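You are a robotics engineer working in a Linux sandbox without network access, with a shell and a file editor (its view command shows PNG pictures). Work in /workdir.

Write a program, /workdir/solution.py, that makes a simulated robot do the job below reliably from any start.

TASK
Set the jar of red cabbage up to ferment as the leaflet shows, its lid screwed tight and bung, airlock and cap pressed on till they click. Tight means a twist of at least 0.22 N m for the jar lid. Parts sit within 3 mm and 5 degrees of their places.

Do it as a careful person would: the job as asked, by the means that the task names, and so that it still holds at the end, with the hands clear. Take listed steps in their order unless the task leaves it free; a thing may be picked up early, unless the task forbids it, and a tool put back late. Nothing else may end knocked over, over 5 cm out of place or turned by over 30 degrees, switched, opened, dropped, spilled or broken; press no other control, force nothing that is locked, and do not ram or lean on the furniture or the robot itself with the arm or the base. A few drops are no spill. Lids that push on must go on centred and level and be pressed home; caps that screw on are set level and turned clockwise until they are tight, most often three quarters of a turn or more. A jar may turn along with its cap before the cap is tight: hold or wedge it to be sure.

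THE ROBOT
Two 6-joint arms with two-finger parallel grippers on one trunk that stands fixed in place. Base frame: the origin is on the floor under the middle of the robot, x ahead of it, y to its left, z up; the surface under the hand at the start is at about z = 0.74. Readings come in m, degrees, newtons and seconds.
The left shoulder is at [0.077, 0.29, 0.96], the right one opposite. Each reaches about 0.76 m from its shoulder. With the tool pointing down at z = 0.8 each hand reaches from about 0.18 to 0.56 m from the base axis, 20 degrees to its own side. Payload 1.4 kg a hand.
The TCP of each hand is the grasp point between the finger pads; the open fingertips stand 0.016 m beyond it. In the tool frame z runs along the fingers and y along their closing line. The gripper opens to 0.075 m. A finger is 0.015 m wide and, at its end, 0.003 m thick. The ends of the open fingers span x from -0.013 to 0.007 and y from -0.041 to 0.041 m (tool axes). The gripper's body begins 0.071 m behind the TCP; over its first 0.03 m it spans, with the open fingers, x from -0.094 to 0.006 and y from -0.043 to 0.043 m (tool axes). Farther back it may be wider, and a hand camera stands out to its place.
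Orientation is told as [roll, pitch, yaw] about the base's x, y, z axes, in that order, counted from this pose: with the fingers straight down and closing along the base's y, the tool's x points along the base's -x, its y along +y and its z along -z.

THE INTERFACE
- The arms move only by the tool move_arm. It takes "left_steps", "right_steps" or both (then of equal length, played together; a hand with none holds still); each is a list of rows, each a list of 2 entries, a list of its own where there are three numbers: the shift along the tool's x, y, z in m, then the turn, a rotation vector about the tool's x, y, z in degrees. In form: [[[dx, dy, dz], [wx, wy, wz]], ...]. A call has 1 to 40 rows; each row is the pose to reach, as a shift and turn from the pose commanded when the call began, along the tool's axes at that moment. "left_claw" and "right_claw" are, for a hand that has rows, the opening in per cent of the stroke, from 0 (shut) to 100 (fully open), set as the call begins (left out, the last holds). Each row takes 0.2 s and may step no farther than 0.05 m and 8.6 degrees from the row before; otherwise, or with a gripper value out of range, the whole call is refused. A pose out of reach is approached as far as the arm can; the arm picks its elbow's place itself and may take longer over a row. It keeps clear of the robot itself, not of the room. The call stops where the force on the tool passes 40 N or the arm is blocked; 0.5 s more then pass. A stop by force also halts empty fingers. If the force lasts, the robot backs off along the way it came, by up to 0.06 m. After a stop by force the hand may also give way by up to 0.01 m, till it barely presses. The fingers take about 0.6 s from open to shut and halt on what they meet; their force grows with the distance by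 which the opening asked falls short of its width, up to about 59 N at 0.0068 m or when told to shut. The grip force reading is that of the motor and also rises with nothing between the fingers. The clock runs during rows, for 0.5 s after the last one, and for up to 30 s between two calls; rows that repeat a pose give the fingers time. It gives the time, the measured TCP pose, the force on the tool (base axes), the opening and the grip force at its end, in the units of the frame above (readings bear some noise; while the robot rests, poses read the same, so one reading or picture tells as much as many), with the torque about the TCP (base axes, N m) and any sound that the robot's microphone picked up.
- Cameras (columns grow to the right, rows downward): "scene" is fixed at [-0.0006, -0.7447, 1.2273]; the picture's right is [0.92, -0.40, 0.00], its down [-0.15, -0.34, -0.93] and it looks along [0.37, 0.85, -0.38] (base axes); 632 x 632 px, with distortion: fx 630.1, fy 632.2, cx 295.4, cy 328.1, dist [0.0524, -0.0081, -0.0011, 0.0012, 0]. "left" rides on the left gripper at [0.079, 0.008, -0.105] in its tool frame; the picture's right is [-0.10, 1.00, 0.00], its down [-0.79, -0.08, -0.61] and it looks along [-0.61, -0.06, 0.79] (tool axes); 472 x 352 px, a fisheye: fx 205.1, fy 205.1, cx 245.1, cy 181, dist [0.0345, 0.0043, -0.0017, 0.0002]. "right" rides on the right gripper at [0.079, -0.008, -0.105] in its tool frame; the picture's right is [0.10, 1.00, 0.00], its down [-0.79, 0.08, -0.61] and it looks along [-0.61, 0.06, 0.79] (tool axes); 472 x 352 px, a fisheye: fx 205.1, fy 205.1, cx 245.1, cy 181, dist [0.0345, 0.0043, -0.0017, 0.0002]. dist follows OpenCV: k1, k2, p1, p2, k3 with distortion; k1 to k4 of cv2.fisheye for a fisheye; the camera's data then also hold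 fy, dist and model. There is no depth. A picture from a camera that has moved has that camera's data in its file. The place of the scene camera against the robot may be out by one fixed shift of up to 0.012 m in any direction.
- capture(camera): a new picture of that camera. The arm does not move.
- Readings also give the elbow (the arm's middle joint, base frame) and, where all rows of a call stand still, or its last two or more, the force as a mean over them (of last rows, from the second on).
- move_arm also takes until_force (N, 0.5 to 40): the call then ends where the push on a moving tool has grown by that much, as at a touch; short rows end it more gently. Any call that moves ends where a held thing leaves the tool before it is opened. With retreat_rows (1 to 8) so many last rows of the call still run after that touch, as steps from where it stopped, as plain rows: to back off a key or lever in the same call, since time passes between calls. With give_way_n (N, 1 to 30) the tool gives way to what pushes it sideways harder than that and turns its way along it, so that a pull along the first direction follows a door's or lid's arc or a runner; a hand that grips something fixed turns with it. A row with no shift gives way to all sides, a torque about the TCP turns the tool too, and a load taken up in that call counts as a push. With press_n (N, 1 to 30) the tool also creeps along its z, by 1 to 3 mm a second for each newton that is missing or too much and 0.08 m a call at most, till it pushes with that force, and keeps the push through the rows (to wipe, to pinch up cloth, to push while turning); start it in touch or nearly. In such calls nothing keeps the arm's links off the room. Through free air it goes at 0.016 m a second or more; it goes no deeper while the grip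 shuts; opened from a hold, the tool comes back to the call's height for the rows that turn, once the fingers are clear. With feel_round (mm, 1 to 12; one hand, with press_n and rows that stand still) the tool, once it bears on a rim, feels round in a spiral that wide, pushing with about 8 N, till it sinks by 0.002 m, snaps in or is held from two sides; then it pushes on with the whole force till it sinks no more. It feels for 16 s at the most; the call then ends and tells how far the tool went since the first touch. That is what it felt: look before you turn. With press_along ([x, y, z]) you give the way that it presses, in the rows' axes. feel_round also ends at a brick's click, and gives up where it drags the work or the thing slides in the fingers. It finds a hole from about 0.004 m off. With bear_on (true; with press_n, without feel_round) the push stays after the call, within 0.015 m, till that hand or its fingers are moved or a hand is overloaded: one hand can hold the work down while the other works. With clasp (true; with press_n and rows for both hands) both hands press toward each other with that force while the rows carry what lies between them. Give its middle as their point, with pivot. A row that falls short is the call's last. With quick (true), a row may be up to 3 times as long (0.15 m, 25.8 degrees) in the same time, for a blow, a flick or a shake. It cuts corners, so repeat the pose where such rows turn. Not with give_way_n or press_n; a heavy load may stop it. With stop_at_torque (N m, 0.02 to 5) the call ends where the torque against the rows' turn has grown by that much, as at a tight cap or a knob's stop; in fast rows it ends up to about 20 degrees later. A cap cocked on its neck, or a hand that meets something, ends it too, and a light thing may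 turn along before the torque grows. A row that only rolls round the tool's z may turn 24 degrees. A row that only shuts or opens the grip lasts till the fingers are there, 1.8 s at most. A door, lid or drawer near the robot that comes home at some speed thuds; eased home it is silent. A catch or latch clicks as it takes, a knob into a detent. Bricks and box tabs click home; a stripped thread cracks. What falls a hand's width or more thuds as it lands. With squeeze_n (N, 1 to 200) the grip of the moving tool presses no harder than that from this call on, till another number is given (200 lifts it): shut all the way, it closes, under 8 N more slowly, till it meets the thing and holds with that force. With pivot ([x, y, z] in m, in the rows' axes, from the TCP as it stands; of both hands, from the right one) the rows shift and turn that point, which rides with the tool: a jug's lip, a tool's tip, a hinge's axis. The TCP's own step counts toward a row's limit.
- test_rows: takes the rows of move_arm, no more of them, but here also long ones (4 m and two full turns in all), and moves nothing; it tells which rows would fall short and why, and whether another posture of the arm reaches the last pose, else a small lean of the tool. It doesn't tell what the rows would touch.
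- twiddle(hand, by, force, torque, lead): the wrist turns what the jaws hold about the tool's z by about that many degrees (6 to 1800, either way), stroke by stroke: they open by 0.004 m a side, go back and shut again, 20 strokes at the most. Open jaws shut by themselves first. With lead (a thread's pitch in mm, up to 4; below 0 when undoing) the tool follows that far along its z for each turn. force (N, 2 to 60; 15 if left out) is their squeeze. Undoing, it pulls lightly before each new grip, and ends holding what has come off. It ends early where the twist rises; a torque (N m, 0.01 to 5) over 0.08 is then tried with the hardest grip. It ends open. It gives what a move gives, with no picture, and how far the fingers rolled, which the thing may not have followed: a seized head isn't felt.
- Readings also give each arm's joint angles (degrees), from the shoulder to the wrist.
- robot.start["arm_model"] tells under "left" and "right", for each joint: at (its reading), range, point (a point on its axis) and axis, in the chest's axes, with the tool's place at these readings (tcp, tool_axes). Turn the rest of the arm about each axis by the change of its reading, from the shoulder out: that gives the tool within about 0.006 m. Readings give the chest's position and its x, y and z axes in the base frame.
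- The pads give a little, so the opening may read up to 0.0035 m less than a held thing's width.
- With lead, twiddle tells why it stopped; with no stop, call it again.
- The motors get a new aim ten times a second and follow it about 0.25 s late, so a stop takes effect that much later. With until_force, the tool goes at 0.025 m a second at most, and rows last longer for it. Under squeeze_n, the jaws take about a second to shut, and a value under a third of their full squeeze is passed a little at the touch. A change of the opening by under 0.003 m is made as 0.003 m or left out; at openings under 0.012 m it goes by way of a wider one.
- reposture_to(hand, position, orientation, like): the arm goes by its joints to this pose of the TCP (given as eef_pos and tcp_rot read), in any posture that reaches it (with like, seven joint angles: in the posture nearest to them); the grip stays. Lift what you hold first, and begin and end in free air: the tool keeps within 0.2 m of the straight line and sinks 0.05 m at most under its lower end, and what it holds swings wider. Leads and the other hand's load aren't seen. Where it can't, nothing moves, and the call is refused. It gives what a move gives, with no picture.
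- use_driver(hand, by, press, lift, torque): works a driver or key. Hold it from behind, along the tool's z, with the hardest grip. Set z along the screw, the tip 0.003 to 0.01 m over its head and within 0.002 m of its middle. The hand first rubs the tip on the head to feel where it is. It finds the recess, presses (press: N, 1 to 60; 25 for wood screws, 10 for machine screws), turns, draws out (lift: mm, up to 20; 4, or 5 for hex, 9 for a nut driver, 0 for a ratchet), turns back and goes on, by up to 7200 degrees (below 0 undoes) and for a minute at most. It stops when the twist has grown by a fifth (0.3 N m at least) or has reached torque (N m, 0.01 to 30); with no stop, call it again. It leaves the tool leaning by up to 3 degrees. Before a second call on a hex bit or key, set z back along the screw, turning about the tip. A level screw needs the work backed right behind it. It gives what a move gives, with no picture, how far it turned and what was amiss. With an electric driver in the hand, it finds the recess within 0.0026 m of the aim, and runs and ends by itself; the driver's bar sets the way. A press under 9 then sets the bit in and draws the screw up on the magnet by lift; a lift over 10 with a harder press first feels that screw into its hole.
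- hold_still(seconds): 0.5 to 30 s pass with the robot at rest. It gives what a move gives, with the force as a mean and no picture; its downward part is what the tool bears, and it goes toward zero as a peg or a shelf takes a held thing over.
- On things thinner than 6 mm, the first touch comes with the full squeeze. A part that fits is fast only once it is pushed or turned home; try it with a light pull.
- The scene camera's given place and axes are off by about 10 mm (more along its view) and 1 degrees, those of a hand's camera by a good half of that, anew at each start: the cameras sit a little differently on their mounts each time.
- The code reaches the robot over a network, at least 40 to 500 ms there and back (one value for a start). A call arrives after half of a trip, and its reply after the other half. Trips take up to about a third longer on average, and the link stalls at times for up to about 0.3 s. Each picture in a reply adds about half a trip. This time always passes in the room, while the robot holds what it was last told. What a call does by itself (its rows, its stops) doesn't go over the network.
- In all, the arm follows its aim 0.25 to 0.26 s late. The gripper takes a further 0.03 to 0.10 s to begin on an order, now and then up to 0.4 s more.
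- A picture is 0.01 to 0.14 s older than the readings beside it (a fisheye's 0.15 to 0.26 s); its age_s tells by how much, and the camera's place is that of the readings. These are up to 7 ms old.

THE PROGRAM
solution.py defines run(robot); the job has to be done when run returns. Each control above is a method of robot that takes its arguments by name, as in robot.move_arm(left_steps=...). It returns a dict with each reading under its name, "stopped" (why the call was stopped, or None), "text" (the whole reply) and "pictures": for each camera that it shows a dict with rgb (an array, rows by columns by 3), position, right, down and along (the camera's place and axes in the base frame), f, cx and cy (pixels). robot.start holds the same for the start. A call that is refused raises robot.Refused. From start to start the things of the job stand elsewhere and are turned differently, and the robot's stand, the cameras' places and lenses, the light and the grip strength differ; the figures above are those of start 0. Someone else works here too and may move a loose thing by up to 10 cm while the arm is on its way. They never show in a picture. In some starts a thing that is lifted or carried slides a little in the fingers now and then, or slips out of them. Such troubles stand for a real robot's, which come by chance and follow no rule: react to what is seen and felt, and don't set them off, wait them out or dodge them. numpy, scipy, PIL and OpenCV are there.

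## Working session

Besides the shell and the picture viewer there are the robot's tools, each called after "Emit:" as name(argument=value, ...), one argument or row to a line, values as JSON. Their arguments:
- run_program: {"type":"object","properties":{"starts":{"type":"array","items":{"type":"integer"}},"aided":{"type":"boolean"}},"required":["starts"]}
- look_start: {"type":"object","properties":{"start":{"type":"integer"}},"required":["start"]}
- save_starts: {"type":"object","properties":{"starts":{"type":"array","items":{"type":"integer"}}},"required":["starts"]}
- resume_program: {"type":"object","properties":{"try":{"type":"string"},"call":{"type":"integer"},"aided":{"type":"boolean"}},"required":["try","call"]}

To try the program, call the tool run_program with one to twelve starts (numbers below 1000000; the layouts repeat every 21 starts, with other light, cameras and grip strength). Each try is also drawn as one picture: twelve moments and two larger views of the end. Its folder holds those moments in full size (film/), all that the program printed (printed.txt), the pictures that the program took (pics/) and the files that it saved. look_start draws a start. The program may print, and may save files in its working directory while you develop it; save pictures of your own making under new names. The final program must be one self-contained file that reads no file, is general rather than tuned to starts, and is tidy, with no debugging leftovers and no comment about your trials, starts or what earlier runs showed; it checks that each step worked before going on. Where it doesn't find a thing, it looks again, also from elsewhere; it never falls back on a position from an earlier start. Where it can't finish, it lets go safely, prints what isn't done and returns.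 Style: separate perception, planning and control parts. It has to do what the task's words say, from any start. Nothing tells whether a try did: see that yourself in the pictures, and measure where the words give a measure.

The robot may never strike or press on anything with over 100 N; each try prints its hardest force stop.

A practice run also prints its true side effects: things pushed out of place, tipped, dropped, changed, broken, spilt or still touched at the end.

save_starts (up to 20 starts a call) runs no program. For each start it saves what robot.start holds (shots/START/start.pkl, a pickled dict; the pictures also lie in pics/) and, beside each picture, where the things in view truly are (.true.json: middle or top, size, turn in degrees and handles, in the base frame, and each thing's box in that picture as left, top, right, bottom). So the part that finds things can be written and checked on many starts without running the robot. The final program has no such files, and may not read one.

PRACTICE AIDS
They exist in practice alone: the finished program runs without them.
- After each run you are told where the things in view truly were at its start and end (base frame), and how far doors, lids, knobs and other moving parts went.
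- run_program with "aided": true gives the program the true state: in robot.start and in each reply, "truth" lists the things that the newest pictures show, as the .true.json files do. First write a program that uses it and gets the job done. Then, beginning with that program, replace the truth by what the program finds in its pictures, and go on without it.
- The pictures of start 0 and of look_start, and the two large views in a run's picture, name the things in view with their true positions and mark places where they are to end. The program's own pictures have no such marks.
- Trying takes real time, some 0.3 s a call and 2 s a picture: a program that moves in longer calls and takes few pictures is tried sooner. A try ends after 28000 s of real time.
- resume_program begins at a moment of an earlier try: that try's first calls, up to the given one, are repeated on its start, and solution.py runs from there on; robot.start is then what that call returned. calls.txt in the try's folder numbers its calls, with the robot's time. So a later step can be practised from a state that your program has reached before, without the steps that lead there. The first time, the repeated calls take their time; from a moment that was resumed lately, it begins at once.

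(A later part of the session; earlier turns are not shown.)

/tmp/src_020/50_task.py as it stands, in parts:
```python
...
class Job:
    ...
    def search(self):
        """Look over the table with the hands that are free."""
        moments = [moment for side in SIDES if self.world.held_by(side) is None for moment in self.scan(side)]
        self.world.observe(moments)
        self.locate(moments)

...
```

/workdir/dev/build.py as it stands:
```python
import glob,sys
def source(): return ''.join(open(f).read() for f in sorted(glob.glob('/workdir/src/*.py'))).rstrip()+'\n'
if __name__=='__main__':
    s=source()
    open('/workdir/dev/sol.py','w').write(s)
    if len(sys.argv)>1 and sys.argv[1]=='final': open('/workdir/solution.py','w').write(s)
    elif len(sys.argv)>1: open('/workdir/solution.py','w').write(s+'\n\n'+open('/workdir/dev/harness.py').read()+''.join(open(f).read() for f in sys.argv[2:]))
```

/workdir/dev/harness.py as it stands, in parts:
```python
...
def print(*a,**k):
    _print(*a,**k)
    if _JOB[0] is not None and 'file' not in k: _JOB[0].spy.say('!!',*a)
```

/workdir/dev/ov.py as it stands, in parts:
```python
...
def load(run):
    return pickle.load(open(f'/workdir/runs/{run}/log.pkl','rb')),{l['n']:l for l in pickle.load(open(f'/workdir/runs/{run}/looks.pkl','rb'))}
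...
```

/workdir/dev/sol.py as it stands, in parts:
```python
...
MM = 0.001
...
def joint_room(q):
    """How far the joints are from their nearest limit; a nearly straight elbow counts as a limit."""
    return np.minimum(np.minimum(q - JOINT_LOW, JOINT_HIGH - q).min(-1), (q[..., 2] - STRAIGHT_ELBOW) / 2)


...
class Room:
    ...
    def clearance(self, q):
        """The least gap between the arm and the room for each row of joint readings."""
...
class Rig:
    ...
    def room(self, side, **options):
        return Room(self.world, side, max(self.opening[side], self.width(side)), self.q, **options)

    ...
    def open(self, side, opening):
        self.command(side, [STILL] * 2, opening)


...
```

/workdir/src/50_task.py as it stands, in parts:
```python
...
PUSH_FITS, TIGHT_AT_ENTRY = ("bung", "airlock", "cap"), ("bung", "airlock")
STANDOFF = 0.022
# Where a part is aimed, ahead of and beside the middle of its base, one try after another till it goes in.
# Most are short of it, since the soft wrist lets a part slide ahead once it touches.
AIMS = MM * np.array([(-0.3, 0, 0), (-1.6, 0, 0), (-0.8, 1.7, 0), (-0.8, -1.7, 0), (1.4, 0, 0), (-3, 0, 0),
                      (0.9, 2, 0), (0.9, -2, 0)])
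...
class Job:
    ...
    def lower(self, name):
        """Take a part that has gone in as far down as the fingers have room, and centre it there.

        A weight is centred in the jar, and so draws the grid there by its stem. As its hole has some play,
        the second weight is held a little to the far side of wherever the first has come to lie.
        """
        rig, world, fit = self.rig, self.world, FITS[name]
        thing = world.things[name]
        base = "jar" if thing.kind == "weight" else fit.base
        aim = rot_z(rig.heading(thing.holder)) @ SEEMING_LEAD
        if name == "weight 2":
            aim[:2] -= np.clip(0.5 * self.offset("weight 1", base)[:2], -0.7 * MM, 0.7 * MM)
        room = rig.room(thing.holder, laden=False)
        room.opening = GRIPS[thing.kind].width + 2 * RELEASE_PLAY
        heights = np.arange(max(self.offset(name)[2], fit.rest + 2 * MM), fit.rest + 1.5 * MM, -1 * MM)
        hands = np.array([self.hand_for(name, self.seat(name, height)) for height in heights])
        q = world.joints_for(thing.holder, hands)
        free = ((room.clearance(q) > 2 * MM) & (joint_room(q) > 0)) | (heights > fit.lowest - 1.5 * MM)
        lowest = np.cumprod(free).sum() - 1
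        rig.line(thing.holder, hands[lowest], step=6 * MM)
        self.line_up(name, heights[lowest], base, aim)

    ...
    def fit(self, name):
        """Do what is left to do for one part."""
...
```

```bash
cd /workdir && sed -n 1,215p src/30_planning.py
```

```text
# =============================================================================
# Planning: clearances, grasps and paths
# =============================================================================

# Spheres in the tool (x, y, z, radius) that cover a finger, with y counted from its pad, and the hand.
FINGER_SPHERES = MM * np.array([
    (4, 1.5, 13, 3), (-3, 1.5, 13, 3), (3, 2.5, 3, 4), (-12, 2, 3, 4), (2, 4, -10, 5), (-10, 3, -10, 5),
    (-22, 2, -10, 5), (0, 7, -24, 8), (-15, 5, -24, 8), (-32, 3, -24, 8), (-3, 11, -40, 13),
    (-22, 8, -40, 12), (-42, 7, -38, 12), (-60, 7, -42, 12), (-80, 3, -48, 11), (-4, 13, -54, 16),
    (-30, 12, -55, 16), (-55, 11, -57, 15), (-80, 9, -59, 15)])
HAND_SPHERES = MM * np.array(
    [(x, y, -76, 22) for x in (-10, -44, -78) for y in (-28, 0, 28)]
    + [(-44, 0, z, 38) for z in (-105, -140, -175)]
    + [(88, -8, -117, 25), (88, 8, -117, 25), (55, 0, -125, 15), (20, 0, -125, 15)])
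LINK_RADII = MM * np.array([50, 50, 55, 55, 50, 50, 50, 50, 45, 45])

BEAM = (np.array([-0.10, -0.485, 0.83]), np.array([0.17, 0.485, 0.91]))
NECK_RADIUS, JAR_HEIGHT = 0.043, 0.15
WIDE_BERTH, NARROW_BERTH = 0.02, 0.008

# The point of the tool that is put on a thing's axis, and the end of the shut fingers.
GRASP_POINT, FINGERTIP = np.array([0.001, 0.0, 0.008]), np.array([0.001, 0.0, 0.016])

# How a thing is gripped: height of the grasp, width there, squeeze (N).
Grip = namedtuple("Grip", "height width squeeze")
GRIPS = {
    "grid": Grip(0.036, 0.011, 25), "weight": Grip(0.0135, 0.054, 30),
    "lid": Grip(0.029, 0.046, 40), "bung": Grip(0.0275, 0.028, 25),
    "airlock": Grip(0.055, 0.034, 25), "float": Grip(0.035, 0.022, 15),
    "cap": Grip(0.0135, 0.042, 20),
}
RELEASE_PLAY, KNOB_OPENING = 0.003, 0.062

# How a thing is tugged. Some are pinched: at a height on the axis, where they have a width.
PINCHES = {"bung": (0.024, 0.028), "airlock": (0.009, 0.008), "float": (0.028, 0.022), "cap": (0.011, 0.042)}
# On others the shut fingers bear down, with a corner in the hole or their flat side on the stem:
# how far their end then lies beyond the axis, and how far the hand is best rolled.
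HOOKS = {"weight": (0.003, 55 * DEG), "lid": (0.003, 55 * DEG), "grid": (0.012, 90 * DEG)}
HOOK_GAP = 0.005

HEADINGS = np.arange(-180, 180, 10) * DEG
TILTS = np.arange(-140, 141, 5) * DEG
ROLLS = np.array([0, -10, 10, -18, 18, -24, 24, -28, 28, -32, 32]) * DEG
TILT_STRAINS = 0.25 * np.minimum(np.abs(TILTS), 1.2) ** 2
RELAY_STRAIN, RELAY_COST = 1.4, 0.6

Pick = namedtuple("Pick", "side hand relay")
Tug = namedtuple("Tug", "side hand opening twist")
Stroke = namedtuple("Stroke", "side tilt first last")


def open_width(kind, T):
    return GRIPS[kind].width + 2 * (0.005 if is_lying(T) else 0.008)


def hand_on(kind, heading, tilt):
    """Pose of the tool, in a thing's own axes, that grips it with this heading and tilt."""
    R = hand_rotation(heading, tilt)
    return pose(R, UP * GRIPS[kind].height - R @ GRASP_POINT)


def robot_spheres(world, side, q, opening, load=np.zeros((0, 4))):
    """Centres and radii of spheres that cover an arm, its hand and what that holds."""
    finger = FINGER_SPHERES + [0, opening / 2, 0, 0]
    spheres = np.vstack([finger, finger * [1, -1, 1, 1], HAND_SPHERES, load])
    tool = world.tool(side, q)
    hand = spheres[:, :3] @ np.swapaxes(tool[..., :3, :3], -1, -2) + tool[..., None, :3, 3]
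    _, points, axes = arm_chain(side, q + world.joint_errors(side, q))
    _, shoulder, elbow, wrist, palm, _ = np.moveaxis(points + world.errors[side][10:13], -2, 0)
    links = ([shoulder + share * (elbow - shoulder) for share in (0.5, 0.75, 1)]
             + [elbow + share * (wrist - elbow) for share in (0.25, 0.5, 0.75, 1)]
             + [(wrist + palm) / 2, palm, palm + 0.062 * axes[..., 4, :]])
    return np.concatenate([hand, np.stack(links, -2)], -2), np.r_[spheres[:, 3], LINK_RADII]


def load_spheres(kind, T):
    """Small spheres on the rims of a thing at pose T."""
    points = np.vstack([rim_points(radius, z, 10)[0] for radius, bottom, top in SHAPES[kind] for z in (bottom, top)])
    return np.c_[carry(T, points), np.full(len(points), 1 * MM)]


def ring_distance(points, inner, outer, bottom, top):
    radius = np.hypot(points[..., 0], points[..., 1])
    across = np.maximum(inner - radius, radius - outer)
    along = np.maximum(bottom - points[..., 2], points[..., 2] - top)
    return np.hypot(np.maximum(across, 0), np.maximum(along, 0)) + np.minimum(np.maximum(across, along), 0)


def solid_rings(kind):
    if kind == "jar":
        return [(NECK_RADIUS, radius_of("jar"), 0.0, JAR_HEIGHT), (-1, NECK_RADIUS, 0.0, height_of("cabbage"))]
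    if kind == "stand":
        return [(-1, 0.042, 0.0, height_of("stand"))]
    return [(-1, radius, bottom, top) for radius, bottom, top in SHAPES[kind]]


class Room:
    """What one arm has to keep clear of. moved gives things other poses; None takes them away."""

    def __init__(self, world, side, opening, q=None, moved=None, laden=True):
        self.world, self.side, self.opening, self.margin = world, side, opening, 0.0
        poses = {name: thing.pose for name, thing in world.things.items() if thing.holder is None}
        poses.update(moved or {})
        self.solids = [(inverse(T), solid_rings(world.things[name].kind))
                       for name, T in poses.items() if T is not None]
        self.load = np.vstack([np.zeros((0, 4))] + [load_spheres(thing.kind, thing.pose)
                              for thing in world.things.values() if laden and thing.holder == side])
        other = other_side(side)
        self.other_arm = robot_spheres(world, other, PARKED[other] if q is None else q[other], STROKE)

    def solid_gaps(self, points):
        """The distance of each point from the nearest thing that stands on the table."""
        gaps = [np.full(points.shape[:-1], 1.0)]
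        for back, rings in self.solids:
            local = carry(back, points)
            gaps += [ring_distance(local, *ring) for ring in rings]
        if self.world.leaflet is not None:
            x, y, z = np.moveaxis(carry(inverse(self.world.leaflet), points), -1, 0)
            gaps.append(np.max([(LEAFLET_LEAN * z - x) / np.hypot(1, LEAFLET_LEAN), x - 0.2,
                                np.abs(y) - LEAFLET_WIDTH / 2, z - LEAFLET_HEIGHT], 0) - 0.012)
        return np.min(gaps, 0)

    def clearance(self, q):
        """The least gap between the arm and the room for each row of joint readings."""
        centres, radii = robot_spheres(self.world, self.side, np.atleast_2d(q), self.opening, self.load)
        gaps = [centres[..., 2] - TABLE_Z, length(centres - np.clip(centres, *BEAM)), self.solid_gaps(centres)]
        gaps += [ring_distance(centres - base, -1, 0.06, -0.07, 0.03) for base in ARM_BASE.values()]
        gap = (np.min(gaps, 0) - radii).min(-1)
        others, other_radii = self.other_arm
        near = length(centres - others.mean(0)).min(-1) < 0.45
        apart = length(centres[near][:, ::2, None] - others[::2]) - radii[::2, None] - other_radii[::2]
        gap[near] = np.minimum(gap[near], apart.min((1, 2), initial=1) - 0.03)
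        return gap - self.margin

    def strain(self, T, lifts=(0.0,)):
        """How awkward each tool pose is, also when raised by each lift; infinite if it can't be had."""
        flat = T.reshape(-1, 4, 4)
        cost = np.zeros(len(flat))
        for lift in lifts:
            rows = np.flatnonzero(np.isfinite(cost))
            q = self.world.joints_for(self.side, shifted(flat[rows], lift * UP))
            slack, gap = joint_room(q), np.zeros(len(rows))
            if (slack > 0).any():
                gap[slack > 0] = self.clearance(q[slack > 0])
            slack, spare = np.maximum(slack, 0) / DEG, np.maximum(gap, 0) / MM
            each = (np.exp(-slack / 5) + 1.5 * np.exp(-slack / 1.5) + np.exp(-spare / 2)
                    + 0.15 * q[:, 4] ** 2 + 0.04 * q[:, 5] ** 2)
            cost[rows] = np.where(gap > 0, np.maximum(cost[rows], each), np.inf)
        return cost.reshape(T.shape[:-2])


def grasp_options(kind, T):
    """Tool poses that grip a thing at T, one row for each of the TILTS.

    One that is upside down is taken close over the table. A lying one may also be taken from somewhat aside,
    with less depth to stay clear of the table.
    """
    if not is_lying(T):
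        lower = 0 if is_upright(T) else GRIPS[kind].height - height_of(kind) + 0.0135
        return T @ shifted(hand_on(kind, HEADINGS, TILTS[:, None]), -lower * UP)
    rolls = np.r_[ROLLS, ROLLS]
    headings = heading_of(T[2, :2]) + rolls + np.repeat([0, np.pi], len(ROLLS))
    short = max(0.014 - radius_of(kind), 0) + 0.007 * np.abs(rolls)
    return T @ hand_on(kind, headings, TILTS[:, None]) @ pose(p=np.outer(-short, UP))


def pick_lift(kind, T):
    """How far over its grasp the hand stops to look at a thing."""
    return 0.035 + (height_of(kind) - GRIPS[kind].height if is_upright(T) else radius_of(kind))


def pick_strains(world, side, name, T):
    """For each of the TILTS, the easiest way to pick a thing from T or put it there, and its strain."""
    kind = world.things[name].kind
    options = grasp_options(kind, T)
    lift = pick_lift(kind, T)
    room = Room(world, side, open_width(kind, T), moved={name: T}, laden=False)
    strain = room.strain(options, (0, lift / 3, lift)) + 4 * options[..., 2, 1] ** 2
    able = np.isfinite(strain)
    centres, radii = robot_spheres(world, side, world.joints_for(side, options[able]), room.opening)
    gaps = Room(world, side, room.opening, moved={name: None}).solid_gaps(centres) - radii
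    strain[able] += np.exp(-gaps.min(-1) / (7 * MM))
    best = strain.argmin(1)
    return options[np.arange(len(best)), best], strain.min(1)


def place_strains(world, side, name, seat, lifts):
    """For each of the TILTS, the strain of bringing a thing to its seat with the best heading."""
    kind = world.things[name].kind
    room = Room(world, side, GRIPS[kind].width + 2 * RELEASE_PLAY, moved={name: None}, laden=False)
    return room.strain(grasp_options(kind, seat), lifts).min(1) + TILT_STRAINS


def plan_pick(world, name, seat, lifts, handicaps):
    """How to pick a thing up so that it can go to its seat, if need be by way of a place on the table.

    handicaps holds an added strain for each arm that has proved awkward for this.
    """
    here = world.things[name].pose
    picks = {side: pick_strains(world, side, name, here) for side in SIDES}
    places = {side: place_strains(world, side, name, seat, lifts) + handicaps[side] for side in SIDES}
    best, plan = np.inf, None
    for side, (hands, strain) in picks.items():
        total = strain + places[side] + handicaps[side]
        if total.min() < best:
            best, plan = total.min(), Pick(side, hands[total.argmin()], None)
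    if best < RELAY_STRAIN or not any(np.isfinite(strain).any() for _, strain in picks.values()):
        return plan
    for spot in relay_spots(world, name, here):
        there = {side: pick_strains(world, side, name, spot)[1] for side in SIDES}
        onward = min((there[side] + places[side]).min() for side in SIDES)
        for side, (hands, strain) in picks.items():
            first = strain + there[side] + TILT_STRAINS + handicaps[side]
            if 0.3 * first.min() + onward + RELAY_COST < best:
                best, plan = 0.3 * first.min() + onward + RELAY_COST, Pick(side, hands[first.argmin()], spot)
```

```bash
cd /workdir && for r in 044_start1006 044_start1336 035_start75 035_start76 034_start43 044_start1160 044_start1116; do echo $r; sed -n '/^===== float$/,/^===== cap/p' runs/$r/trace.txt | grep  "held float\|check float\|slid\|seen" | sed -e 's/[lr]\.\(cab\|jar\|lid\|bung\|cap\|airlock\):[0-9/]* *//g' | tr -s ' ' | awk '/seen/{s=$0;next}{print $0 s; s=""}' | cut -c1-170 | tail -7; done
```

```text
044_start1006
 held float true[ -4. 1. 284.] tilt6 est[ -2.8 1.3 285.5] tilt1.9 err[1.2 0.3 1.5] inhand [ 0.4 -0.3 7. ] sd [0.5 0.2 0.8] seen l.float:107/115 r.float:59/70 
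 held float true[ 0. 1. 267.] tilt4 est[ 0.7 1.1 267.8] tilt0.2 err[0.7 0.1 0.8] inhand [ 0.8 -0.3 6.5] sd [0.4 0.1 0.6] seen l.float:108/115 r.float:47/50 
 held float true[ 0. 1. 267.] tilt4 est[ 0.7 0.4 267.7] tilt0.5 err[ 0.7 -0.6 0.7] inhand [ 1. -0.3 6.2] sd [0.3 0.1 0.5] seen l.float:107/115 r.float:45/50 
 held float true[ 0. 0. 252.] tilt3 est[ 0.1 0. 252.7] tilt0.4 err[0.1 0. 0.7] inhand [ 1.2 -0.3 6.1] sd [0.4 0.1 0.5] seen l.float:55/62 r.float:18/19 
 held float true[ 1. -1. 240.] tilt4 est[ 1.2 -1.3 240.9] tilt0.6 err[ 0.2 -0.3 0.9] inhand [ 1.2 -0.3 6.1] sd [0.5 0.2 0.6] seen l.float:35/45 
 held float true[ 1. -1. 243.] tilt4 est[ 1.3 -0.8 243.5] tilt0.1 err[0.3 0.2 0.5] inhand [ 1.3 -0.3 6. ] sd [0.5 0.2 0.6] seen l.float:36/44 
 check float true[ -1. 1. 216.] tilt0 est[ -0.5 0.7 216.6] tilt0.3 err[ 0.5 -0.3 0.6] [('sunk float', np.int64(105), np.int64(79)), ('sunk float', np.int64(74), np.int64(
044_start1336
 held float true[ -6. 6. 287.] tilt5 est[ -5.1 6.1 287.6] tilt1.2 err[0.9 0.1 0.6] inhand [-0.5 0.1 -1.7] sd [0.5 0.2 0.9] seen l.float:123/138 r.float:56/62 
 held float true[ 0. 2. 266.] tilt3 est[ 1.1 1.5 267.2] tilt0.3 err[ 1.1 -0.5 1.2] inhand [-0.2 0.1 -2.3] sd [0.4 0.1 0.6] seen l.float:125/141 r.float:44/46 
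 held float true[ 0. 1. 267.] tilt3 est[ 0.8 1. 267.5] tilt0.5 err[ 0.8 -0. 0.5] inhand [ 0. 0.1 -2.5] sd [0.3 0.1 0.6] seen l.float:107/124 r.float:40/45 
 held float true[ -1. 1. 251.] tilt3 est[ -0.9 0.9 251.6] tilt0.3 err[ 0.1 -0.1 0.6] inhand [ 0.2 0.1 -2.8] sd [0.4 0.2 0.6] seen l.float:50/61 
 held float true[ 0. 0. 246.] tilt3 est[ 1. -0.5 246.9] tilt0.1 err[ 1. -0.5 0.9] inhand [ 0.2 0.1 -2.9] sd [0.5 0.2 0.6] seen l.float:38/50 
 held float true[ 0. 0. 246.] tilt3 est[ 1. 0. 247.1] tilt0.5 err[1. 0. 1.1] inhand [ 0. 0. -3.] sd [0.6 0.2 0.7] seen l.float:48/62 
 check float true[ -1. 1. 216.] tilt0 est[ -0.4 0.8 216.4] tilt0.5 err[ 0.6 -0.2 0.4] [('sunk float', np.int64(105), np.int64(75)), ('sunk float', np.int64(74), np.int64(
035_start75
 held float true[ 1. 0. 268.] tilt4 est[ 2.3 0.6 268.9] tilt0.1 err[1.3 0.6 0.9] inhand [-1.5 -0.1 4.7] sd [0.3 0.1 0.5] seen l.float:111/119 r.float:44/48 
 held float true[ -1. 0. 251.] tilt4 est[ 0.2 -0.1 251.3] tilt0.5 err[ 1.2 -0.1 0.3] inhand [-1.4 -0. 4.5] sd [0.4 0.1 0.5] seen l.float:59/70 
 held float true[ 1. -1. 243.] tilt4 est[ 1.8 -1. 243.2] tilt0.1 err[ 0.8 -0. 0.2] inhand [-1.5 -0. 4.5] sd [0.5 0.2 0.5] seen l.float:44/55 
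 held float true[ 1. -1. 243.] tilt4 est[ 2.2 -1.2 243.3] tilt0.2 err[ 1.2 -0.2 0.3] inhand [-1.5 -0. 4.5] sd [0.5 0.2 0.6] seen l.float:43/55 
 held float true[ 1. -2. 242.] tilt5 est[ 2.4 -1.6 243. ] tilt0.1 err[1.4 0.4 1. ] inhand [-1.5 -0. 4.5] sd [0.6 0.2 0.6] seen l.float:46/55 
 held float true[ 1. -1. 243.] tilt5 est[ 2. -0.2 243.4] tilt0.1 err[1. 0.8 0.4] inhand [-1.5 -0. 4.5] sd [0.6 0.2 0.7] seen l.float:45/57 
 check float true[ -1. 1. 216.] tilt0 est[ 0.1 0.7 215.7] tilt0.8 err[ 1.1 -0.3 -0.3] [('sunk float', np.int64(105), np.int64(75)), ('sunk float', np.int64(74), np.int64(
035_start76
 held float true[ 0. -3. 254.] tilt3 est[ 1.5 -3.7 253.7] tilt0.1 err[ 1.5 -0.7 -0.3] inhand [ 0.2 -0.2 7.7] sd [0.7 0.3 0.8] seen r.float:29/31 
 held float true[ 0. -3. 241.] tilt3 est[ 0.8 -3.9 241.1] tilt0.4 err[ 0.8 -0.9 0.1] inhand [ 0.2 -0.1 7.7] sd [0.7 0.3 0.9] seen r.float:27/30 
 held float true[ -1. -3. 241.] tilt3 est[ -0.4 -3.2 241.1] tilt0.4 err[ 0.6 -0.2 0.1] inhand [ 0.2 -0.1 7.8] sd [0.8 0.4 0.9] seen r.float:27/30 
 held float true[ -2. -2. 241.] tilt4 est[ -0.7 -2.8 241. ] tilt0.1 err[ 1.3 -0.8 -0. ] inhand [ 0.3 -0.1 7.8] sd [0.8 0.4 0.9] seen r.float:27/30 
 held float true[ -2. -2. 241.] tilt4 est[ -0.7 -2.7 241. ] tilt0.1 err[ 1.3 -0.7 -0. ] inhand [ 0.2 -0.1 7.8] sd [0.9 0.4 1. ] seen r.float:27/30 
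 held float true[ -2. -2. 241.] tilt4 est[ -0.7 -2.7 241. ] tilt0.1 err[ 1.3 -0.7 -0. ] inhand [ 0.3 -0. 7.8] sd [0.9 0.4 1. ] seen r.float:26/30 
 check float true[ -1. -3. 216.] tilt0 est[ -0.1 -0.1 215.8] tilt0.0 err[ 0.9 2.9 -0.2] [('sunk float', np.int64(56), np.int64(10)), ('sunk float', np.int64(50), np.int64
034_start43
 held float true[ -3. 0. 285.] tilt1 est[ -2.9 0.9 285.2] tilt0.6 err[0.1 0.9 0.2] inhand [1.9 0.1 5.3] sd [0.4 0.1 0.8] seen l.float:114/124 r.float:52/66 
 held float true[ 1. 0. 264.] tilt1 est[ 1.1 -0.2 264.9] tilt0.4 err[ 0.1 -0.2 0.9] inhand [2. 0.1 5.2] sd [0.3 0.1 0.6] seen l.float:116/123 r.float:47/49 
 held float true[ 1. 0. 251.] tilt1 est[ 1. -0.1 251.9] tilt0.4 err[ 0. -0.1 0.9] inhand [2. 0.1 5. ] sd [0.4 0.1 0.6] seen l.float:58/65 r.float:16/16 
 held float true[ 1. 0. 241.] tilt1 est[ 1.4 -0.1 241.6] tilt0.1 err[ 0.4 -0.1 0.6] inhand [2. 0.1 4.9] sd [0.5 0.2 0.7] seen l.float:39/46 
 held float true[ 2. 0. 242.] tilt1 est[ 1.7 -0.3 242.3] tilt0.1 err[-0.3 -0.3 0.3] inhand [2.1 0.1 4.9] sd [0.5 0.2 0.7] seen l.float:39/47 
 held float true[ 1. 0. 242.] tilt1 est[ 1.2 -0.1 243. ] tilt0.1 err[ 0.2 -0.1 1. ] inhand [2.1 0.1 4.9] sd [0.6 0.2 0.8] seen l.float:42/50 
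 check float true[ 3. -1. 216.] tilt0 est[ 2. -0.2 216.1] tilt0.6 err[-1. 0.8 0.1] [('sunk float', np.int64(103), np.int64(84)), ('sunk float', np.int64(73), np.int64(50)
044_start1160
 held float true[ -2. 1. 266.] tilt0 est[ -0.7 1.2 266.7] tilt0.7 err[1.3 0.2 0.7] inhand [1.3 0. 7.3] sd [0.3 0.1 0.5] seen l.float:113/120 r.float:48/50 
 held float true[ 0. 1. 265.] tilt1 est[ 0.8 1.3 266.3] tilt0.4 err[0.8 0.3 1.3] inhand [1.2 0. 7.3] sd [0.3 0.1 0.5] seen l.float:113/121 r.float:47/51 
 held float true[ -1. -1. 268.] tilt1 est[ 0.2 -1.1 269. ] tilt0.0 err[ 1.2 -0.1 1. ] inhand [1.2 0. 7.3] sd [0.3 0.1 0.5] seen l.float:110/121 r.float:48/51 
 held float true[ -1. -1. 266.] tilt1 est[ -0.3 -0.6 267.5] tilt0.3 err[0.7 0.4 1.5] inhand [1.2 0. 7.3] sd [0.3 0.1 0.5] seen l.float:112/122 r.float:47/50 
 held float true[ -1. 1. 249.] tilt1 est[ 0.2 1.1 249.7] tilt0.4 err[1.2 0.1 0.7] inhand [1.3 0. 7.2] sd [0.4 0.1 0.5] seen l.float:43/52 r.float:18/18 
 held float true[ 0. 0. 240.] tilt1 est[ 1.2 0. 240.5] tilt0.0 err[1.2 0. 0.5] inhand [1.3 0. 7.1] sd [0.5 0.2 0.6] seen l.float:20/34 
 check float true[ -2. 0. 216.] tilt0 est[ -0.9 0.4 216.9] tilt0.1 err[1.1 0.4 0.9] [('sunk float', np.int64(109), np.int64(90)), ('sunk float', np.int64(73), np.int64(58
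044_start1116
 slid [-1.6 0. -1.2] -1.9999999999999991
 held float true[-65. 27. 321.] tilt1 est[-65.6 28. 324.9] tilt0.6 err[-0.6 1. 3.9] inhand [ 0.8 -0.1 3.6] sd [1.2 0.2 2.3] seen l.float:98/137 
 held float true[ 1. 0. 284.] tilt1 est[ 1. -0.2 285.9] tilt0.5 err[-0. -0.2 1.9] inhand [ 0.6 -0.1 4.6] sd [0.5 0.1 0.9] seen l.float:128/141 r.float:34/38 
 held float true[ 0. 0. 265.] tilt2 est[ 0.1 -0.2 266.7] tilt0.2 err[ 0.1 -0.2 1.7] inhand [ 0.5 -0.1 5. ] sd [0.4 0.1 0.6] seen l.float:127/135 r.float:31/35 
 held float true[ 0. 0. 249.] tilt2 est[ -0.7 0.3 251.5] tilt0.2 err[-0.7 0.3 2.5] inhand [ 0.4 -0.1 5. ] sd [0.5 0.1 0.7] seen l.float:73/80 
 held float true[ 1. -1. 241.] tilt2 est[ 0.9 -0.7 243.6] tilt0.2 err[-0.1 0.3 2.6] inhand [ 0.4 -0.1 5. ] sd [0.5 0.2 0.7] seen l.float:57/58 
 check float true[ 2. -1. 216.] tilt0 est[ 1.6 -1.3 218.3] tilt0.7 err[-0.4 -0.3 2.3] [('sunk float', np.int64(111), np.int64(57)), ('sunk float', np.int64(55), np.int64(
```

```bash
cd /workdir && cat > dev/t_open.py <<'EOF'
import sys,glob,re,numpy as np
from collections import defaultdict
by=defaultdict(list)
for f in sorted(sum((glob.glob(f'/workdir/runs/{p}*/trace.txt') for p in sys.argv[1:]),[])):
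    part=None;prevF=None
    for l in open(f):
        m=re.match(r'===== ([a-z]+( \d)?)$',l.strip())
        if m: part=m[1]
        F=re.search(r'F\[(.*?)\]',l)
        m=re.match(r"#(\d+) t\d+ move . n2 d\[0. 0. 0.\] \{'\w+_claw': ([\d.]+)\}.* w([\d.]+)",l)
        if m:
            by[part].append((float(m[3])-float(m[2])*0.75,float(F[1].split()[2]),f.split('/')[-2],m[1]))
for p,v in by.items():
    a=np.array([x[:2] for x in v]);print(p,len(v),'short: median %.1f'%np.median(a[:,0]),[(round(x[0],1),x[1],x[2],x[3]) for x in v if x[0]<-1.2][:8])
EOF
python3 dev/t_open.py 036 04
```

```text
grid 44 short: median -0.0 []
weight 1 45 short: median 0.0 [(-2.5, 0.2, '041_start474', '107')]
weight 2 46 short: median -0.1 []
lid 326 short: median -0.1 []
bung 43 short: median 0.0 []
airlock 74 short: median -0.2 []
float 40 short: median 0.2 [(-4.5, 1.9, '044_start1072', '553')]
cap 46 short: median 0.1 []
None 24 short: median -0.1 []
```

```bash
cd /workdir && python3 - <<'EOF'
import sys
sys.path.insert(0,'/tmp'); from ed import sub
sub('50_task.py','''        free = ((room.clearance(q) > 2 * MM) & (joint_room(q) > 0)) | (heights > fit.lowest - 1.5 * MM)
''','''        berth = RIM_BERTH if name == "float" else NECK_BERTH
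        free = ((room.clearance(q) > berth) & (joint_room(q) > 0)) | (heights > fit.lowest - 1.5 * MM)
''')
sub('50_task.py','''STANDOFF = 0.022
''','''STANDOFF = 0.022
# How far the opening fingers keep from the jar's neck, and from the airlock's rim, where they could catch.
NECK_BERTH, RIM_BERTH = 2 * MM, 4.5 * MM
''')
EOF
for r in 044_start1336 044_start1204 044_start1182 044_start962; do echo $r; grep -B4 -A1 "^!!" runs/$r/trace.txt | cut -c1-170; done; sed -n '/^===== float$/,/^-- bring/p' runs/044_start1336/trace.txt | grep -A1 "capture left" | grep -B1 seen | cut -c1-100
```

```text
044_start1336
#402 t697 move r n26 d[ -62.7 -550.8  -42. ]  -> p[ 222.2 -496.2 1061.1] F[ 0.1 -0.6 -0.2] M[-0.02, 0.01, -0.01] w75.0 g0  
#403 t705 move l n32 d[128.2  73.3 337.4] {'left_claw': 50.67} -> p[ 217.2 -232.2  825. ] F[-0.7  1.2  0.5] M[0.0, 0.0, 0.04] w39.7 g0  
#404 capture left
   seen l.float:52/109
!! Fitting the float: the float isn't where it was.
-- recover
044_start1204
#513 t715 move r n27 d[  83.1   86.9 -595.6]  -> p[ 223.9 -496.9 1060.4] F[ 0.1 -0.1 -0.4] M[0.0, 0.0, 0.0] w74.5 g0  
#514 t719 move l n16 d[ 105.5 -155.7  165.5] {'left_claw': 50.67} -> p[542.    2.8 830.2] F[-0.2  0.2 -0.1] M[-0.01, 0.01, -0.03] w39.5 g0  
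#515 capture left
   seen l.cab:27/76 l.jar:26/39 l.lid:25/53 l.float:0/107 l.cap:57/57
!! Fitting the float: the float isn't where it was.
-- recover
044_start1182
   seen l.cab:49/84 l.jar:32/40 l.grid:9/62 l.w1:10/24 l.w2:144/172 l.lid:73/106 l.float:55/60 l.cap:80/83 l.airlock:7/26
#167 t264 move l n5 d[19.2  2.2 16.1]  -> p[533.6 197.8 780.8] F[ 0.2 -0.4  0.7] M[0.0, 0.0, 0.04] w71.1 g0  
#168 capture left
   seen l.cab:40/83 l.jar:10/40 l.grid:0/58 l.w1:0/23 l.w2:4/176 l.lid:2/114 l.float:28/62 l.cap:64/83 l.airlock:0/25
!! Fitting the weight 2: the weight 2 isn't where it was.
-- recover
--
#231 t413 move l n25 d[ 367.1  232.  -355.6]  -> p[ 224.1  496.  1058.7] F[-0.1  0.7  0.6] M[0.03, 0.0, -0.01] w60.0 g0  
#232 t420 move r n32 d[330.7 529.7 186.1] {'right_claw': 93.33} -> p[454.3  52.3 793.7] F[-1.5 -1.   0.4] M[0.0, 0.01, -0.02] w69.7 g0  
#233 capture right
   seen r.w2:0/160 r.lid:67/75 r.float:73/73 r.cap:123/123 r.airlock:101/145
!! Fitting the weight 2: the weight 2 isn't where it was.
-- recover
044_start962
-- tug grid
#32 t66 move l n26 d[-118.9 -603.7  268. ] {'left_claw': 0.0} -> p[801.5 247.4 833.5] F[-3.3 -0.   0.6] M[0.01, -0.01, -0.03] w0.0 g41  
#33 capture left
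   seen l.grid:83/220 l.lid:125/125
!! Fitting the grid: the grid isn't where it was.
-- recover
#404 capture left
   seen l.float:52/109
--
#440 capture left
   seen l.float:87/108
--
#442 capture left
   seen l.float:65/126
```

```bash
cd /workdir && python3 dev/build.py && sed -n '/^#164 /,/^#236 /p' runs/044_start1182/trace.txt | grep -v "^#.* move\|^#.*capture" | cut -c1-200 | head -30; python3 dev/ov.py 044_start1182 1 0,0,472,352 3 166 168 233 && cp pics/m.png pics/m1.png && python3 dev/ov.py 044_start962 1 0,0,472,352 1 33 && cp pics/m.png pics/m2.png && python3 dev/ov.py 044_start1336 1 0,0,472,352 2 404 442 && python3 -c "
import cv2,numpy as np
a,b,c=[cv2.imread('/workdir/pics/'+n+'.png') for n in('m1','m2','m')]
cv2.imwrite('/workdir/pics/m.png',np.vstack([a,np.hstack([b,c])]))"
```

```text
   seen l.cab:49/84 l.jar:32/40 l.grid:9/62 l.w1:10/24 l.w2:144/172 l.lid:73/106 l.float:55/60 l.cap:80/83 l.airlock:7/26
   seen l.cab:40/83 l.jar:10/40 l.grid:0/58 l.w1:0/23 l.w2:4/176 l.lid:2/114 l.float:28/62 l.cap:64/83 l.airlock:0/25
!! Fitting the weight 2: the weight 2 isn't where it was.
-- recover
-- scan
-- grasp weight 2 left
   seen l.cab:36/105 l.jar:56/74 l.grid:19/72 l.w1:13/18 l.w2:112/143 l.lid:64/81 l.cap:77/77 l.airlock:63/69
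   seen l.cab:31/99 l.jar:59/75 l.grid:3/56 l.w1:16/24 l.w2:135/161 l.lid:60/80 l.float:0/34 l.cap:80/80 l.airlock:53/65
   seen l.cab:40/106 l.jar:53/75 l.grid:19/76 l.w1:17/21 l.w2:110/133 l.lid:62/82 l.float:0/17 l.cap:77/77 l.airlock:59/69
   held weight 2 true[ 21. 390.  41.] tilt0 est[ 23.4 392.7  41.1] tilt0.5 err[2.4 2.7 0.1] inhand [1.4 0.  8.1] sd [1.1 0.2 2. ]
-- put_down weight 2
   seen l.cab:14/62 l.jar:23/36 l.grid:85/115 l.w1:26/41 l.w2:85/133 l.bung:42/44 l.cap:73/73 l.airlock:36/46
   held weight 2 true[-69. 254.  47.] tilt0 est[-67.8 256.2  47.7] tilt0.4 err[1.2 2.2 0.7] inhand [1.4 0.  8.1] sd [1.  0.2 1.8]
   seen l.cab:29/56 l.jar:21/33 l.grid:75/112 l.w1:16/38 l.w2:112/145 l.bung:42/45 l.float:16/16 l.cap:89/89 l.airlock:35/45
-- grasp weight 2 right
   seen r.w2:0/160 r.lid:67/75 r.float:73/73 r.cap:123/123 r.airlock:101/145
!! Fitting the weight 2: the weight 2 isn't where it was.
-- recover
```

View /workdir/pics/m.png

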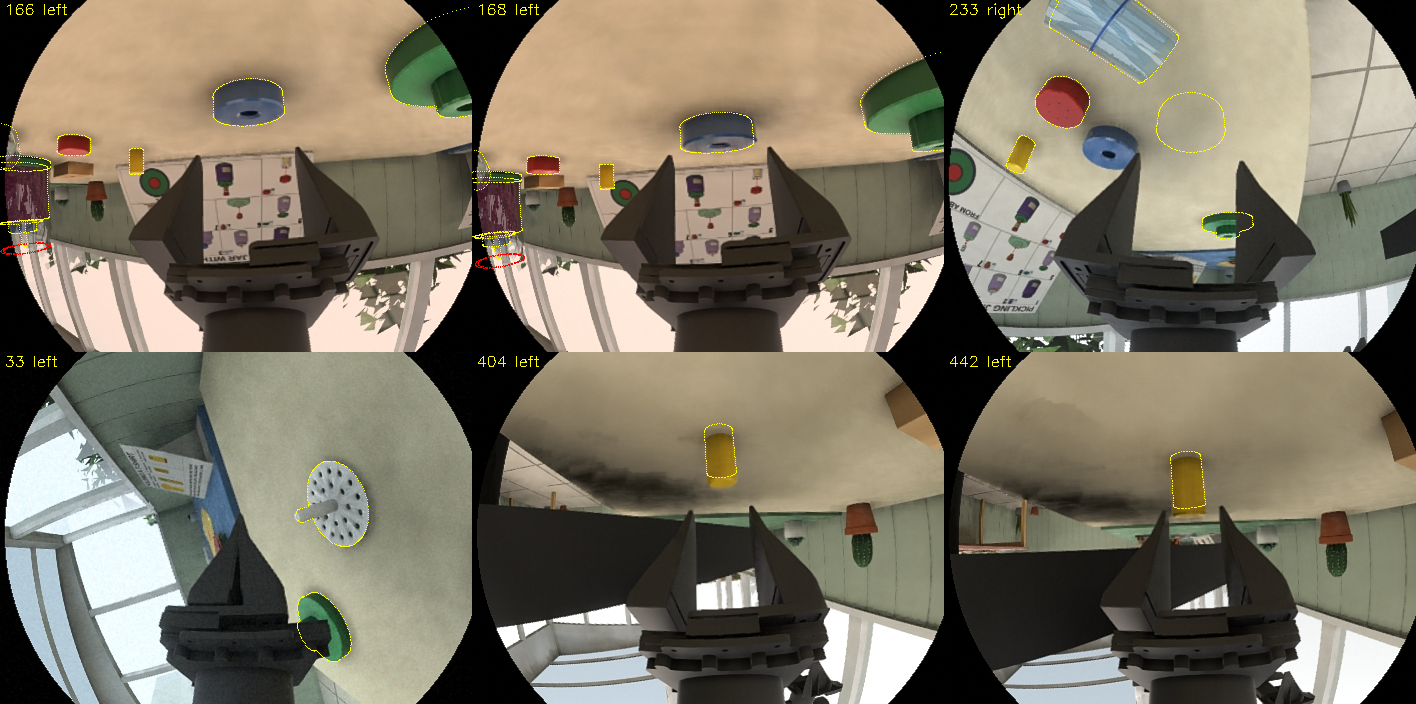

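```bash
cd /workdir && cat > dev/t_white.py <<'EOF'
import sys,glob,pickle,numpy as np
np.set_printoptions(precision=2,suppress=True,linewidth=200)
for f in sorted(sum((glob.glob(f'/workdir/runs/{p}*/events.pkl') for p in sys.argv[1:]),[])):
    ev=pickle.load(open(f,'rb'));W={'left':[],'right':[]}
    for name,n,a in ev:
        if name=='observe':
            for d in a:
                for c in d['cams']:
                    if c in d['white']: W[c].append((d['n'],*d['white'][c]))
    s=f.split('/')[-2].ljust(15)
    for c,v in W.items():
        v=np.array(sorted(set(v)));ch=v[:,[1,3]]/v[:,2:3];med=np.median(ch,0);dev=np.abs(ch-med).max(1)
        s+=' | %s r/g,b/g %s min/max %.2f n %d off>.03: %s'%(c[0],med,med[1]/med[0] if med[0]>1 else med[1],len(v),[(int(v[i,0]),*map(float,(ch[i]-med).round(2))) for i in np.flatnonzero(dev>0.03)][:4])
    print(s)
EOF
python3 dev/t_white.py 044 041 036 | cut -c1-260
```

```text
036_start101    | l r/g,b/g [1.07 0.82] min/max 0.77 n 94 off>.03: [(185, 0.0, 0.03), (252, 0.01, 0.03), (268, 0.0, 0.03), (342, -0.03, 0.04)] | r r/g,b/g [1.04 0.87] min/max 0.83 n 52 off>.03: [(0, 0.01, -0.07), (18, 0.01, -0.04), (20, 0.03, -0.05), (22, 0.02
036_start104    | l r/g,b/g [1.11 0.85] min/max 0.77 n 82 off>.03: [(0, -0.01, -0.03), (5, 0.03, -0.03), (9, 0.02, -0.03), (15, -0.01, -0.03)] | r r/g,b/g [1.14 0.8 ] min/max 0.70 n 68 off>.03: []
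036_start84     | l r/g,b/g [1.05 0.84] min/max 0.81 n 274 off>.03: [] | r r/g,b/g [1.   0.91] min/max 0.91 n 212 off>.03: []
036_start85     | l r/g,b/g [1.07 0.83] min/max 0.78 n 88 off>.03: [(165, -0.01, 0.04), (167, -0.01, 0.05), (183, -0.02, 0.05), (199, -0.01, 0.05)] | r r/g,b/g [1.03 0.89] min/max 0.86 n 59 off>.03: [(20, 0.03, -0.03), (22, 0.03, -0.04), (108, 0.05, -0.06), (1
036_start86     | l r/g,b/g [1.07 0.82] min/max 0.77 n 99 off>.03: [(3, -0.07, 0.09), (9, -0.06, 0.03), (11, -0.06, 0.03), (13, -0.05, 0.02)] | r r/g,b/g [1.05 0.83] min/max 0.80 n 55 off>.03: [(18, -0.03, 0.04)]
036_start87     | l r/g,b/g [1.17 0.8 ] min/max 0.69 n 110 off>.03: [(7, 0.0, 0.03), (41, -0.05, 0.02), (45, -0.05, 0.02), (482, 0.01, 0.04)] | r r/g,b/g [1.06 0.87] min/max 0.82 n 72 off>.03: [(22, 0.02, -0.03), (461, -0.02, 0.04), (499, 0.01, -0.04), (503, 0
036_start89     | l r/g,b/g [1.02 0.9 ] min/max 0.88 n 88 off>.03: [] | r r/g,b/g [1.01 0.91] min/max 0.90 n 66 off>.03: []
036_start90     | l r/g,b/g [1.08 0.84] min/max 0.78 n 77 off>.03: [(68, -0.03, 0.01), (84, -0.0, 0.05), (87, -0.01, 0.05), (90, -0.01, 0.05)] | r r/g,b/g [1.08 0.82] min/max 0.76 n 92 off>.03: []
036_start94     | l r/g,b/g [1.09 0.83] min/max 0.76 n 69 off>.03: [] | r r/g,b/g [1.02 0.88] min/max 0.86 n 94 off>.03: []
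036_start96     | l r/g,b/g [1.05 0.82] min/max 0.78 n 103 off>.03: [(77, -0.01, 0.04), (79, -0.0, 0.04), (83, -0.0, 0.04)] | r r/g,b/g [1.05 0.85] min/max 0.82 n 66 off>.03: []
036_start97     | l r/g,b/g [1.03 0.86] min/max 0.83 n 136 off>.03: [(111, -0.02, 0.05), (327, -0.02, 0.03), (505, -0.01, 0.03), (507, -0.01, 0.03)] | r r/g,b/g [1.   0.88] min/max 0.88 n 112 off>.03: [(26, -0.01, 0.03), (28, -0.01, 0.03), (289, -0.01, 0.03), 
036_start99     | l r/g,b/g [1.02 0.86] min/max 0.84 n 95 off>.03: [] | r r/g,b/g [1.02 0.9 ] min/max 0.88 n 55 off>.03: []
041_start364    | l r/g,b/g [1.05 0.8 ] min/max 0.76 n 92 off>.03: [(5, -0.04, 0.04), (9, -0.02, 0.04)] | r r/g,b/g [1.09 0.79] min/max 0.73 n 58 off>.03: []
041_start474    | l r/g,b/g [1.11 0.78] min/max 0.70 n 102 off>.03: [(3, -0.04, 0.03), (351, -0.03, 0.0), (393, -0.04, 0.06), (395, -0.05, 0.05)] | r r/g,b/g [1.07 0.83] min/max 0.77 n 69 off>.03: [(0, -0.04, 0.03), (18, -0.04, 0.02), (24, -0.03, 0.02), (26, -
041_start496    | l r/g,b/g [1.06 0.85] min/max 0.80 n 108 off>.03: [(0, 0.01, 0.03), (7, -0.0, 0.03), (15, 0.01, 0.03), (80, 0.01, 0.05)] | r r/g,b/g [1.06 0.86] min/max 0.81 n 81 off>.03: [(53, -0.02, 0.05), (58, -0.01, 0.03), (67, -0.02, 0.04), (133, -0.03,
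041_start518    | l r/g,b/g [1.1  0.81] min/max 0.74 n 94 off>.03: [] | r r/g,b/g [1.04 0.85] min/max 0.82 n 58 off>.03: []
041_start540    | l r/g,b/g [1.14 0.79] min/max 0.69 n 96 off>.03: [] | r r/g,b/g [1.08 0.84] min/max 0.77 n 56 off>.03: [(28, -0.03, 0.03)]
041_start562    | l r/g,b/g [1.07 0.8 ] min/max 0.75 n 103 off>.03: [] | r r/g,b/g [1.07 0.85] min/max 0.79 n 65 off>.03: []
041_start584    | l r/g,b/g [1.05 0.87] min/max 0.83 n 105 off>.03: [(0, 0.02, -0.04), (7, 0.01, 0.03), (15, 0.02, -0.04), (33, 0.02, -0.04)] | r r/g,b/g [1.04 0.9 ] min/max 0.86 n 60 off>.03: [(0, 0.01, -0.05), (20, 0.02, -0.04), (22, 0.01, -0.03), (24, 0.02,
041_start606    | l r/g,b/g [1.07 0.83] min/max 0.77 n 92 off>.03: [] | r r/g,b/g [1.05 0.86] min/max 0.82 n 52 off>.03: []
041_start628    | l r/g,b/g [1.08 0.88] min/max 0.81 n 92 off>.03: [] | r r/g,b/g [1.09 0.83] min/max 0.76 n 52 off>.03: []
041_start650    | l r/g,b/g [1.09 0.86] min/max 0.79 n 75 off>.03: [(3, -0.02, 0.04), (13, -0.02, 0.03)] | r r/g,b/g [1.05 0.85] min/max 0.80 n 71 off>.03: [(0, 0.01, 0.03), (30, 0.01, 0.03), (356, -0.03, 0.03), (360, -0.03, 0.04)]
041_start673    | l r/g,b/g [1.03 0.88] min/max 0.85 n 109 off>.03: [(42, -0.01, 0.04), (226, -0.01, 0.06), (228, -0.01, 0.06), (243, -0.01, 0.06)] | r r/g,b/g [1.06 0.89] min/max 0.84 n 83 off>.03: [(22, 0.02, -0.03), (353, -0.01, 0.04), (357, -0.01, 0.04), (
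041_start698    | l r/g,b/g [1.08 0.82] min/max 0.76 n 86 off>.03: [] | r r/g,b/g [1.08 0.82] min/max 0.76 n 64 off>.03: [(0, -0.03, 0.03), (30, -0.03, 0.03)]
044_start1006   | l r/g,b/g [1.09 0.81] min/max 0.74 n 106 off>.03: [(9, -0.03, 0.01), (11, -0.03, 0.02), (13, -0.03, 0.02), (417, -0.03, 0.02)] | r r/g,b/g [1.06 0.82] min/max 0.77 n 65 off>.03: [(18, -0.03, 0.01)]
044_start1050   | l r/g,b/g [1.06 0.86] min/max 0.81 n 102 off>.03: [] | r r/g,b/g [1.04 0.87] min/max 0.83 n 68 off>.03: []
044_start1072   | l r/g,b/g [1.11 0.81] min/max 0.73 n 100 off>.03: [(0, 0.01, 0.04), (15, 0.01, 0.04), (208, -0.01, 0.04), (210, -0.01, 0.05)] | r r/g,b/g [1.04 0.87] min/max 0.84 n 79 off>.03: [(102, -0.0, 0.03), (107, -0.0, 0.03), (111, -0.0, 0.03), (114, -
044_start1094   | l r/g,b/g [1.05 0.88] min/max 0.84 n 106 off>.03: [] | r r/g,b/g [1.05 0.89] min/max 0.85 n 62 off>.03: [(18, -0.04, 0.01), (26, -0.04, 0.02)]
044_start1116   | l r/g,b/g [1.   0.86] min/max 0.86 n 106 off>.03: [(0, 0.0, 0.03), (7, 0.0, 0.05), (15, 0.0, 0.03), (98, -0.01, 0.06)] | r r/g,b/g [1.06 0.89] min/max 0.84 n 66 off>.03: [(0, 0.01, -0.04), (22, 0.02, -0.06), (28, 0.01, -0.03), (30, 0.01, -0.0
044_start1138   | l r/g,b/g [1.05 0.85] min/max 0.81 n 74 off>.03: [] | r r/g,b/g [1.04 0.87] min/max 0.84 n 92 off>.03: []
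044_start1160   | l r/g,b/g [1.09 0.81] min/max 0.75 n 106 off>.03: [(3, -0.04, 0.03)] | r r/g,b/g [1.09 0.83] min/max 0.76 n 87 off>.03: [(0, -0.08, 0.03), (18, -0.04, 0.03), (30, -0.08, 0.03), (437, -0.03, 0.0)]
044_start1182   | l r/g,b/g [1.17 0.84] min/max 0.71 n 103 off>.03: [(0, -0.05, -0.02), (3, -0.04, -0.0), (11, -0.06, -0.0), (13, -0.07, -0.0)] | r r/g,b/g [1.04 0.86] min/max 0.83 n 118 off>.03: [(18, -0.04, 0.03), (532, -0.02, 0.03), (534, -0.02, 0.04), (538
044_start1204   | l r/g,b/g [1.05 0.83] min/max 0.79 n 116 off>.03: [(3, -0.01, 0.03)] | r r/g,b/g [1.06 0.84] min/max 0.79 n 78 off>.03: []
044_start1336   | l r/g,b/g [1.08 0.82] min/max 0.76 n 93 off>.03: [(120, -0.02, 0.03), (125, -0.03, 0.04), (413, -0.0, 0.03)] | r r/g,b/g [1.07 0.9 ] min/max 0.84 n 74 off>.03: [(371, 0.01, -0.03)]
044_start962    | l r/g,b/g [1.   0.85] min/max 0.85 n 102 off>.03: [(7, 0.01, 0.05), (43, 0.01, 0.03), (255, 0.0, 0.04), (257, -0.0, 0.05)] | r r/g,b/g [1.04 0.87] min/max 0.84 n 59 off>.03: [(0, 0.01, -0.03), (20, 0.02, -0.04), (24, 0.02, -0.04), (28, 0.0, -
044_start984    | l r/g,b/g [1.13 0.79] min/max 0.70 n 141 off>.03: [(3, -0.03, 0.01), (250, -0.04, 0.01), (564, -0.04, 0.01), (583, -0.03, 0.01)] | r r/g,b/g [1.12 0.79] min/max 0.70 n 95 off>.03: [(18, -0.06, 0.01)]
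```

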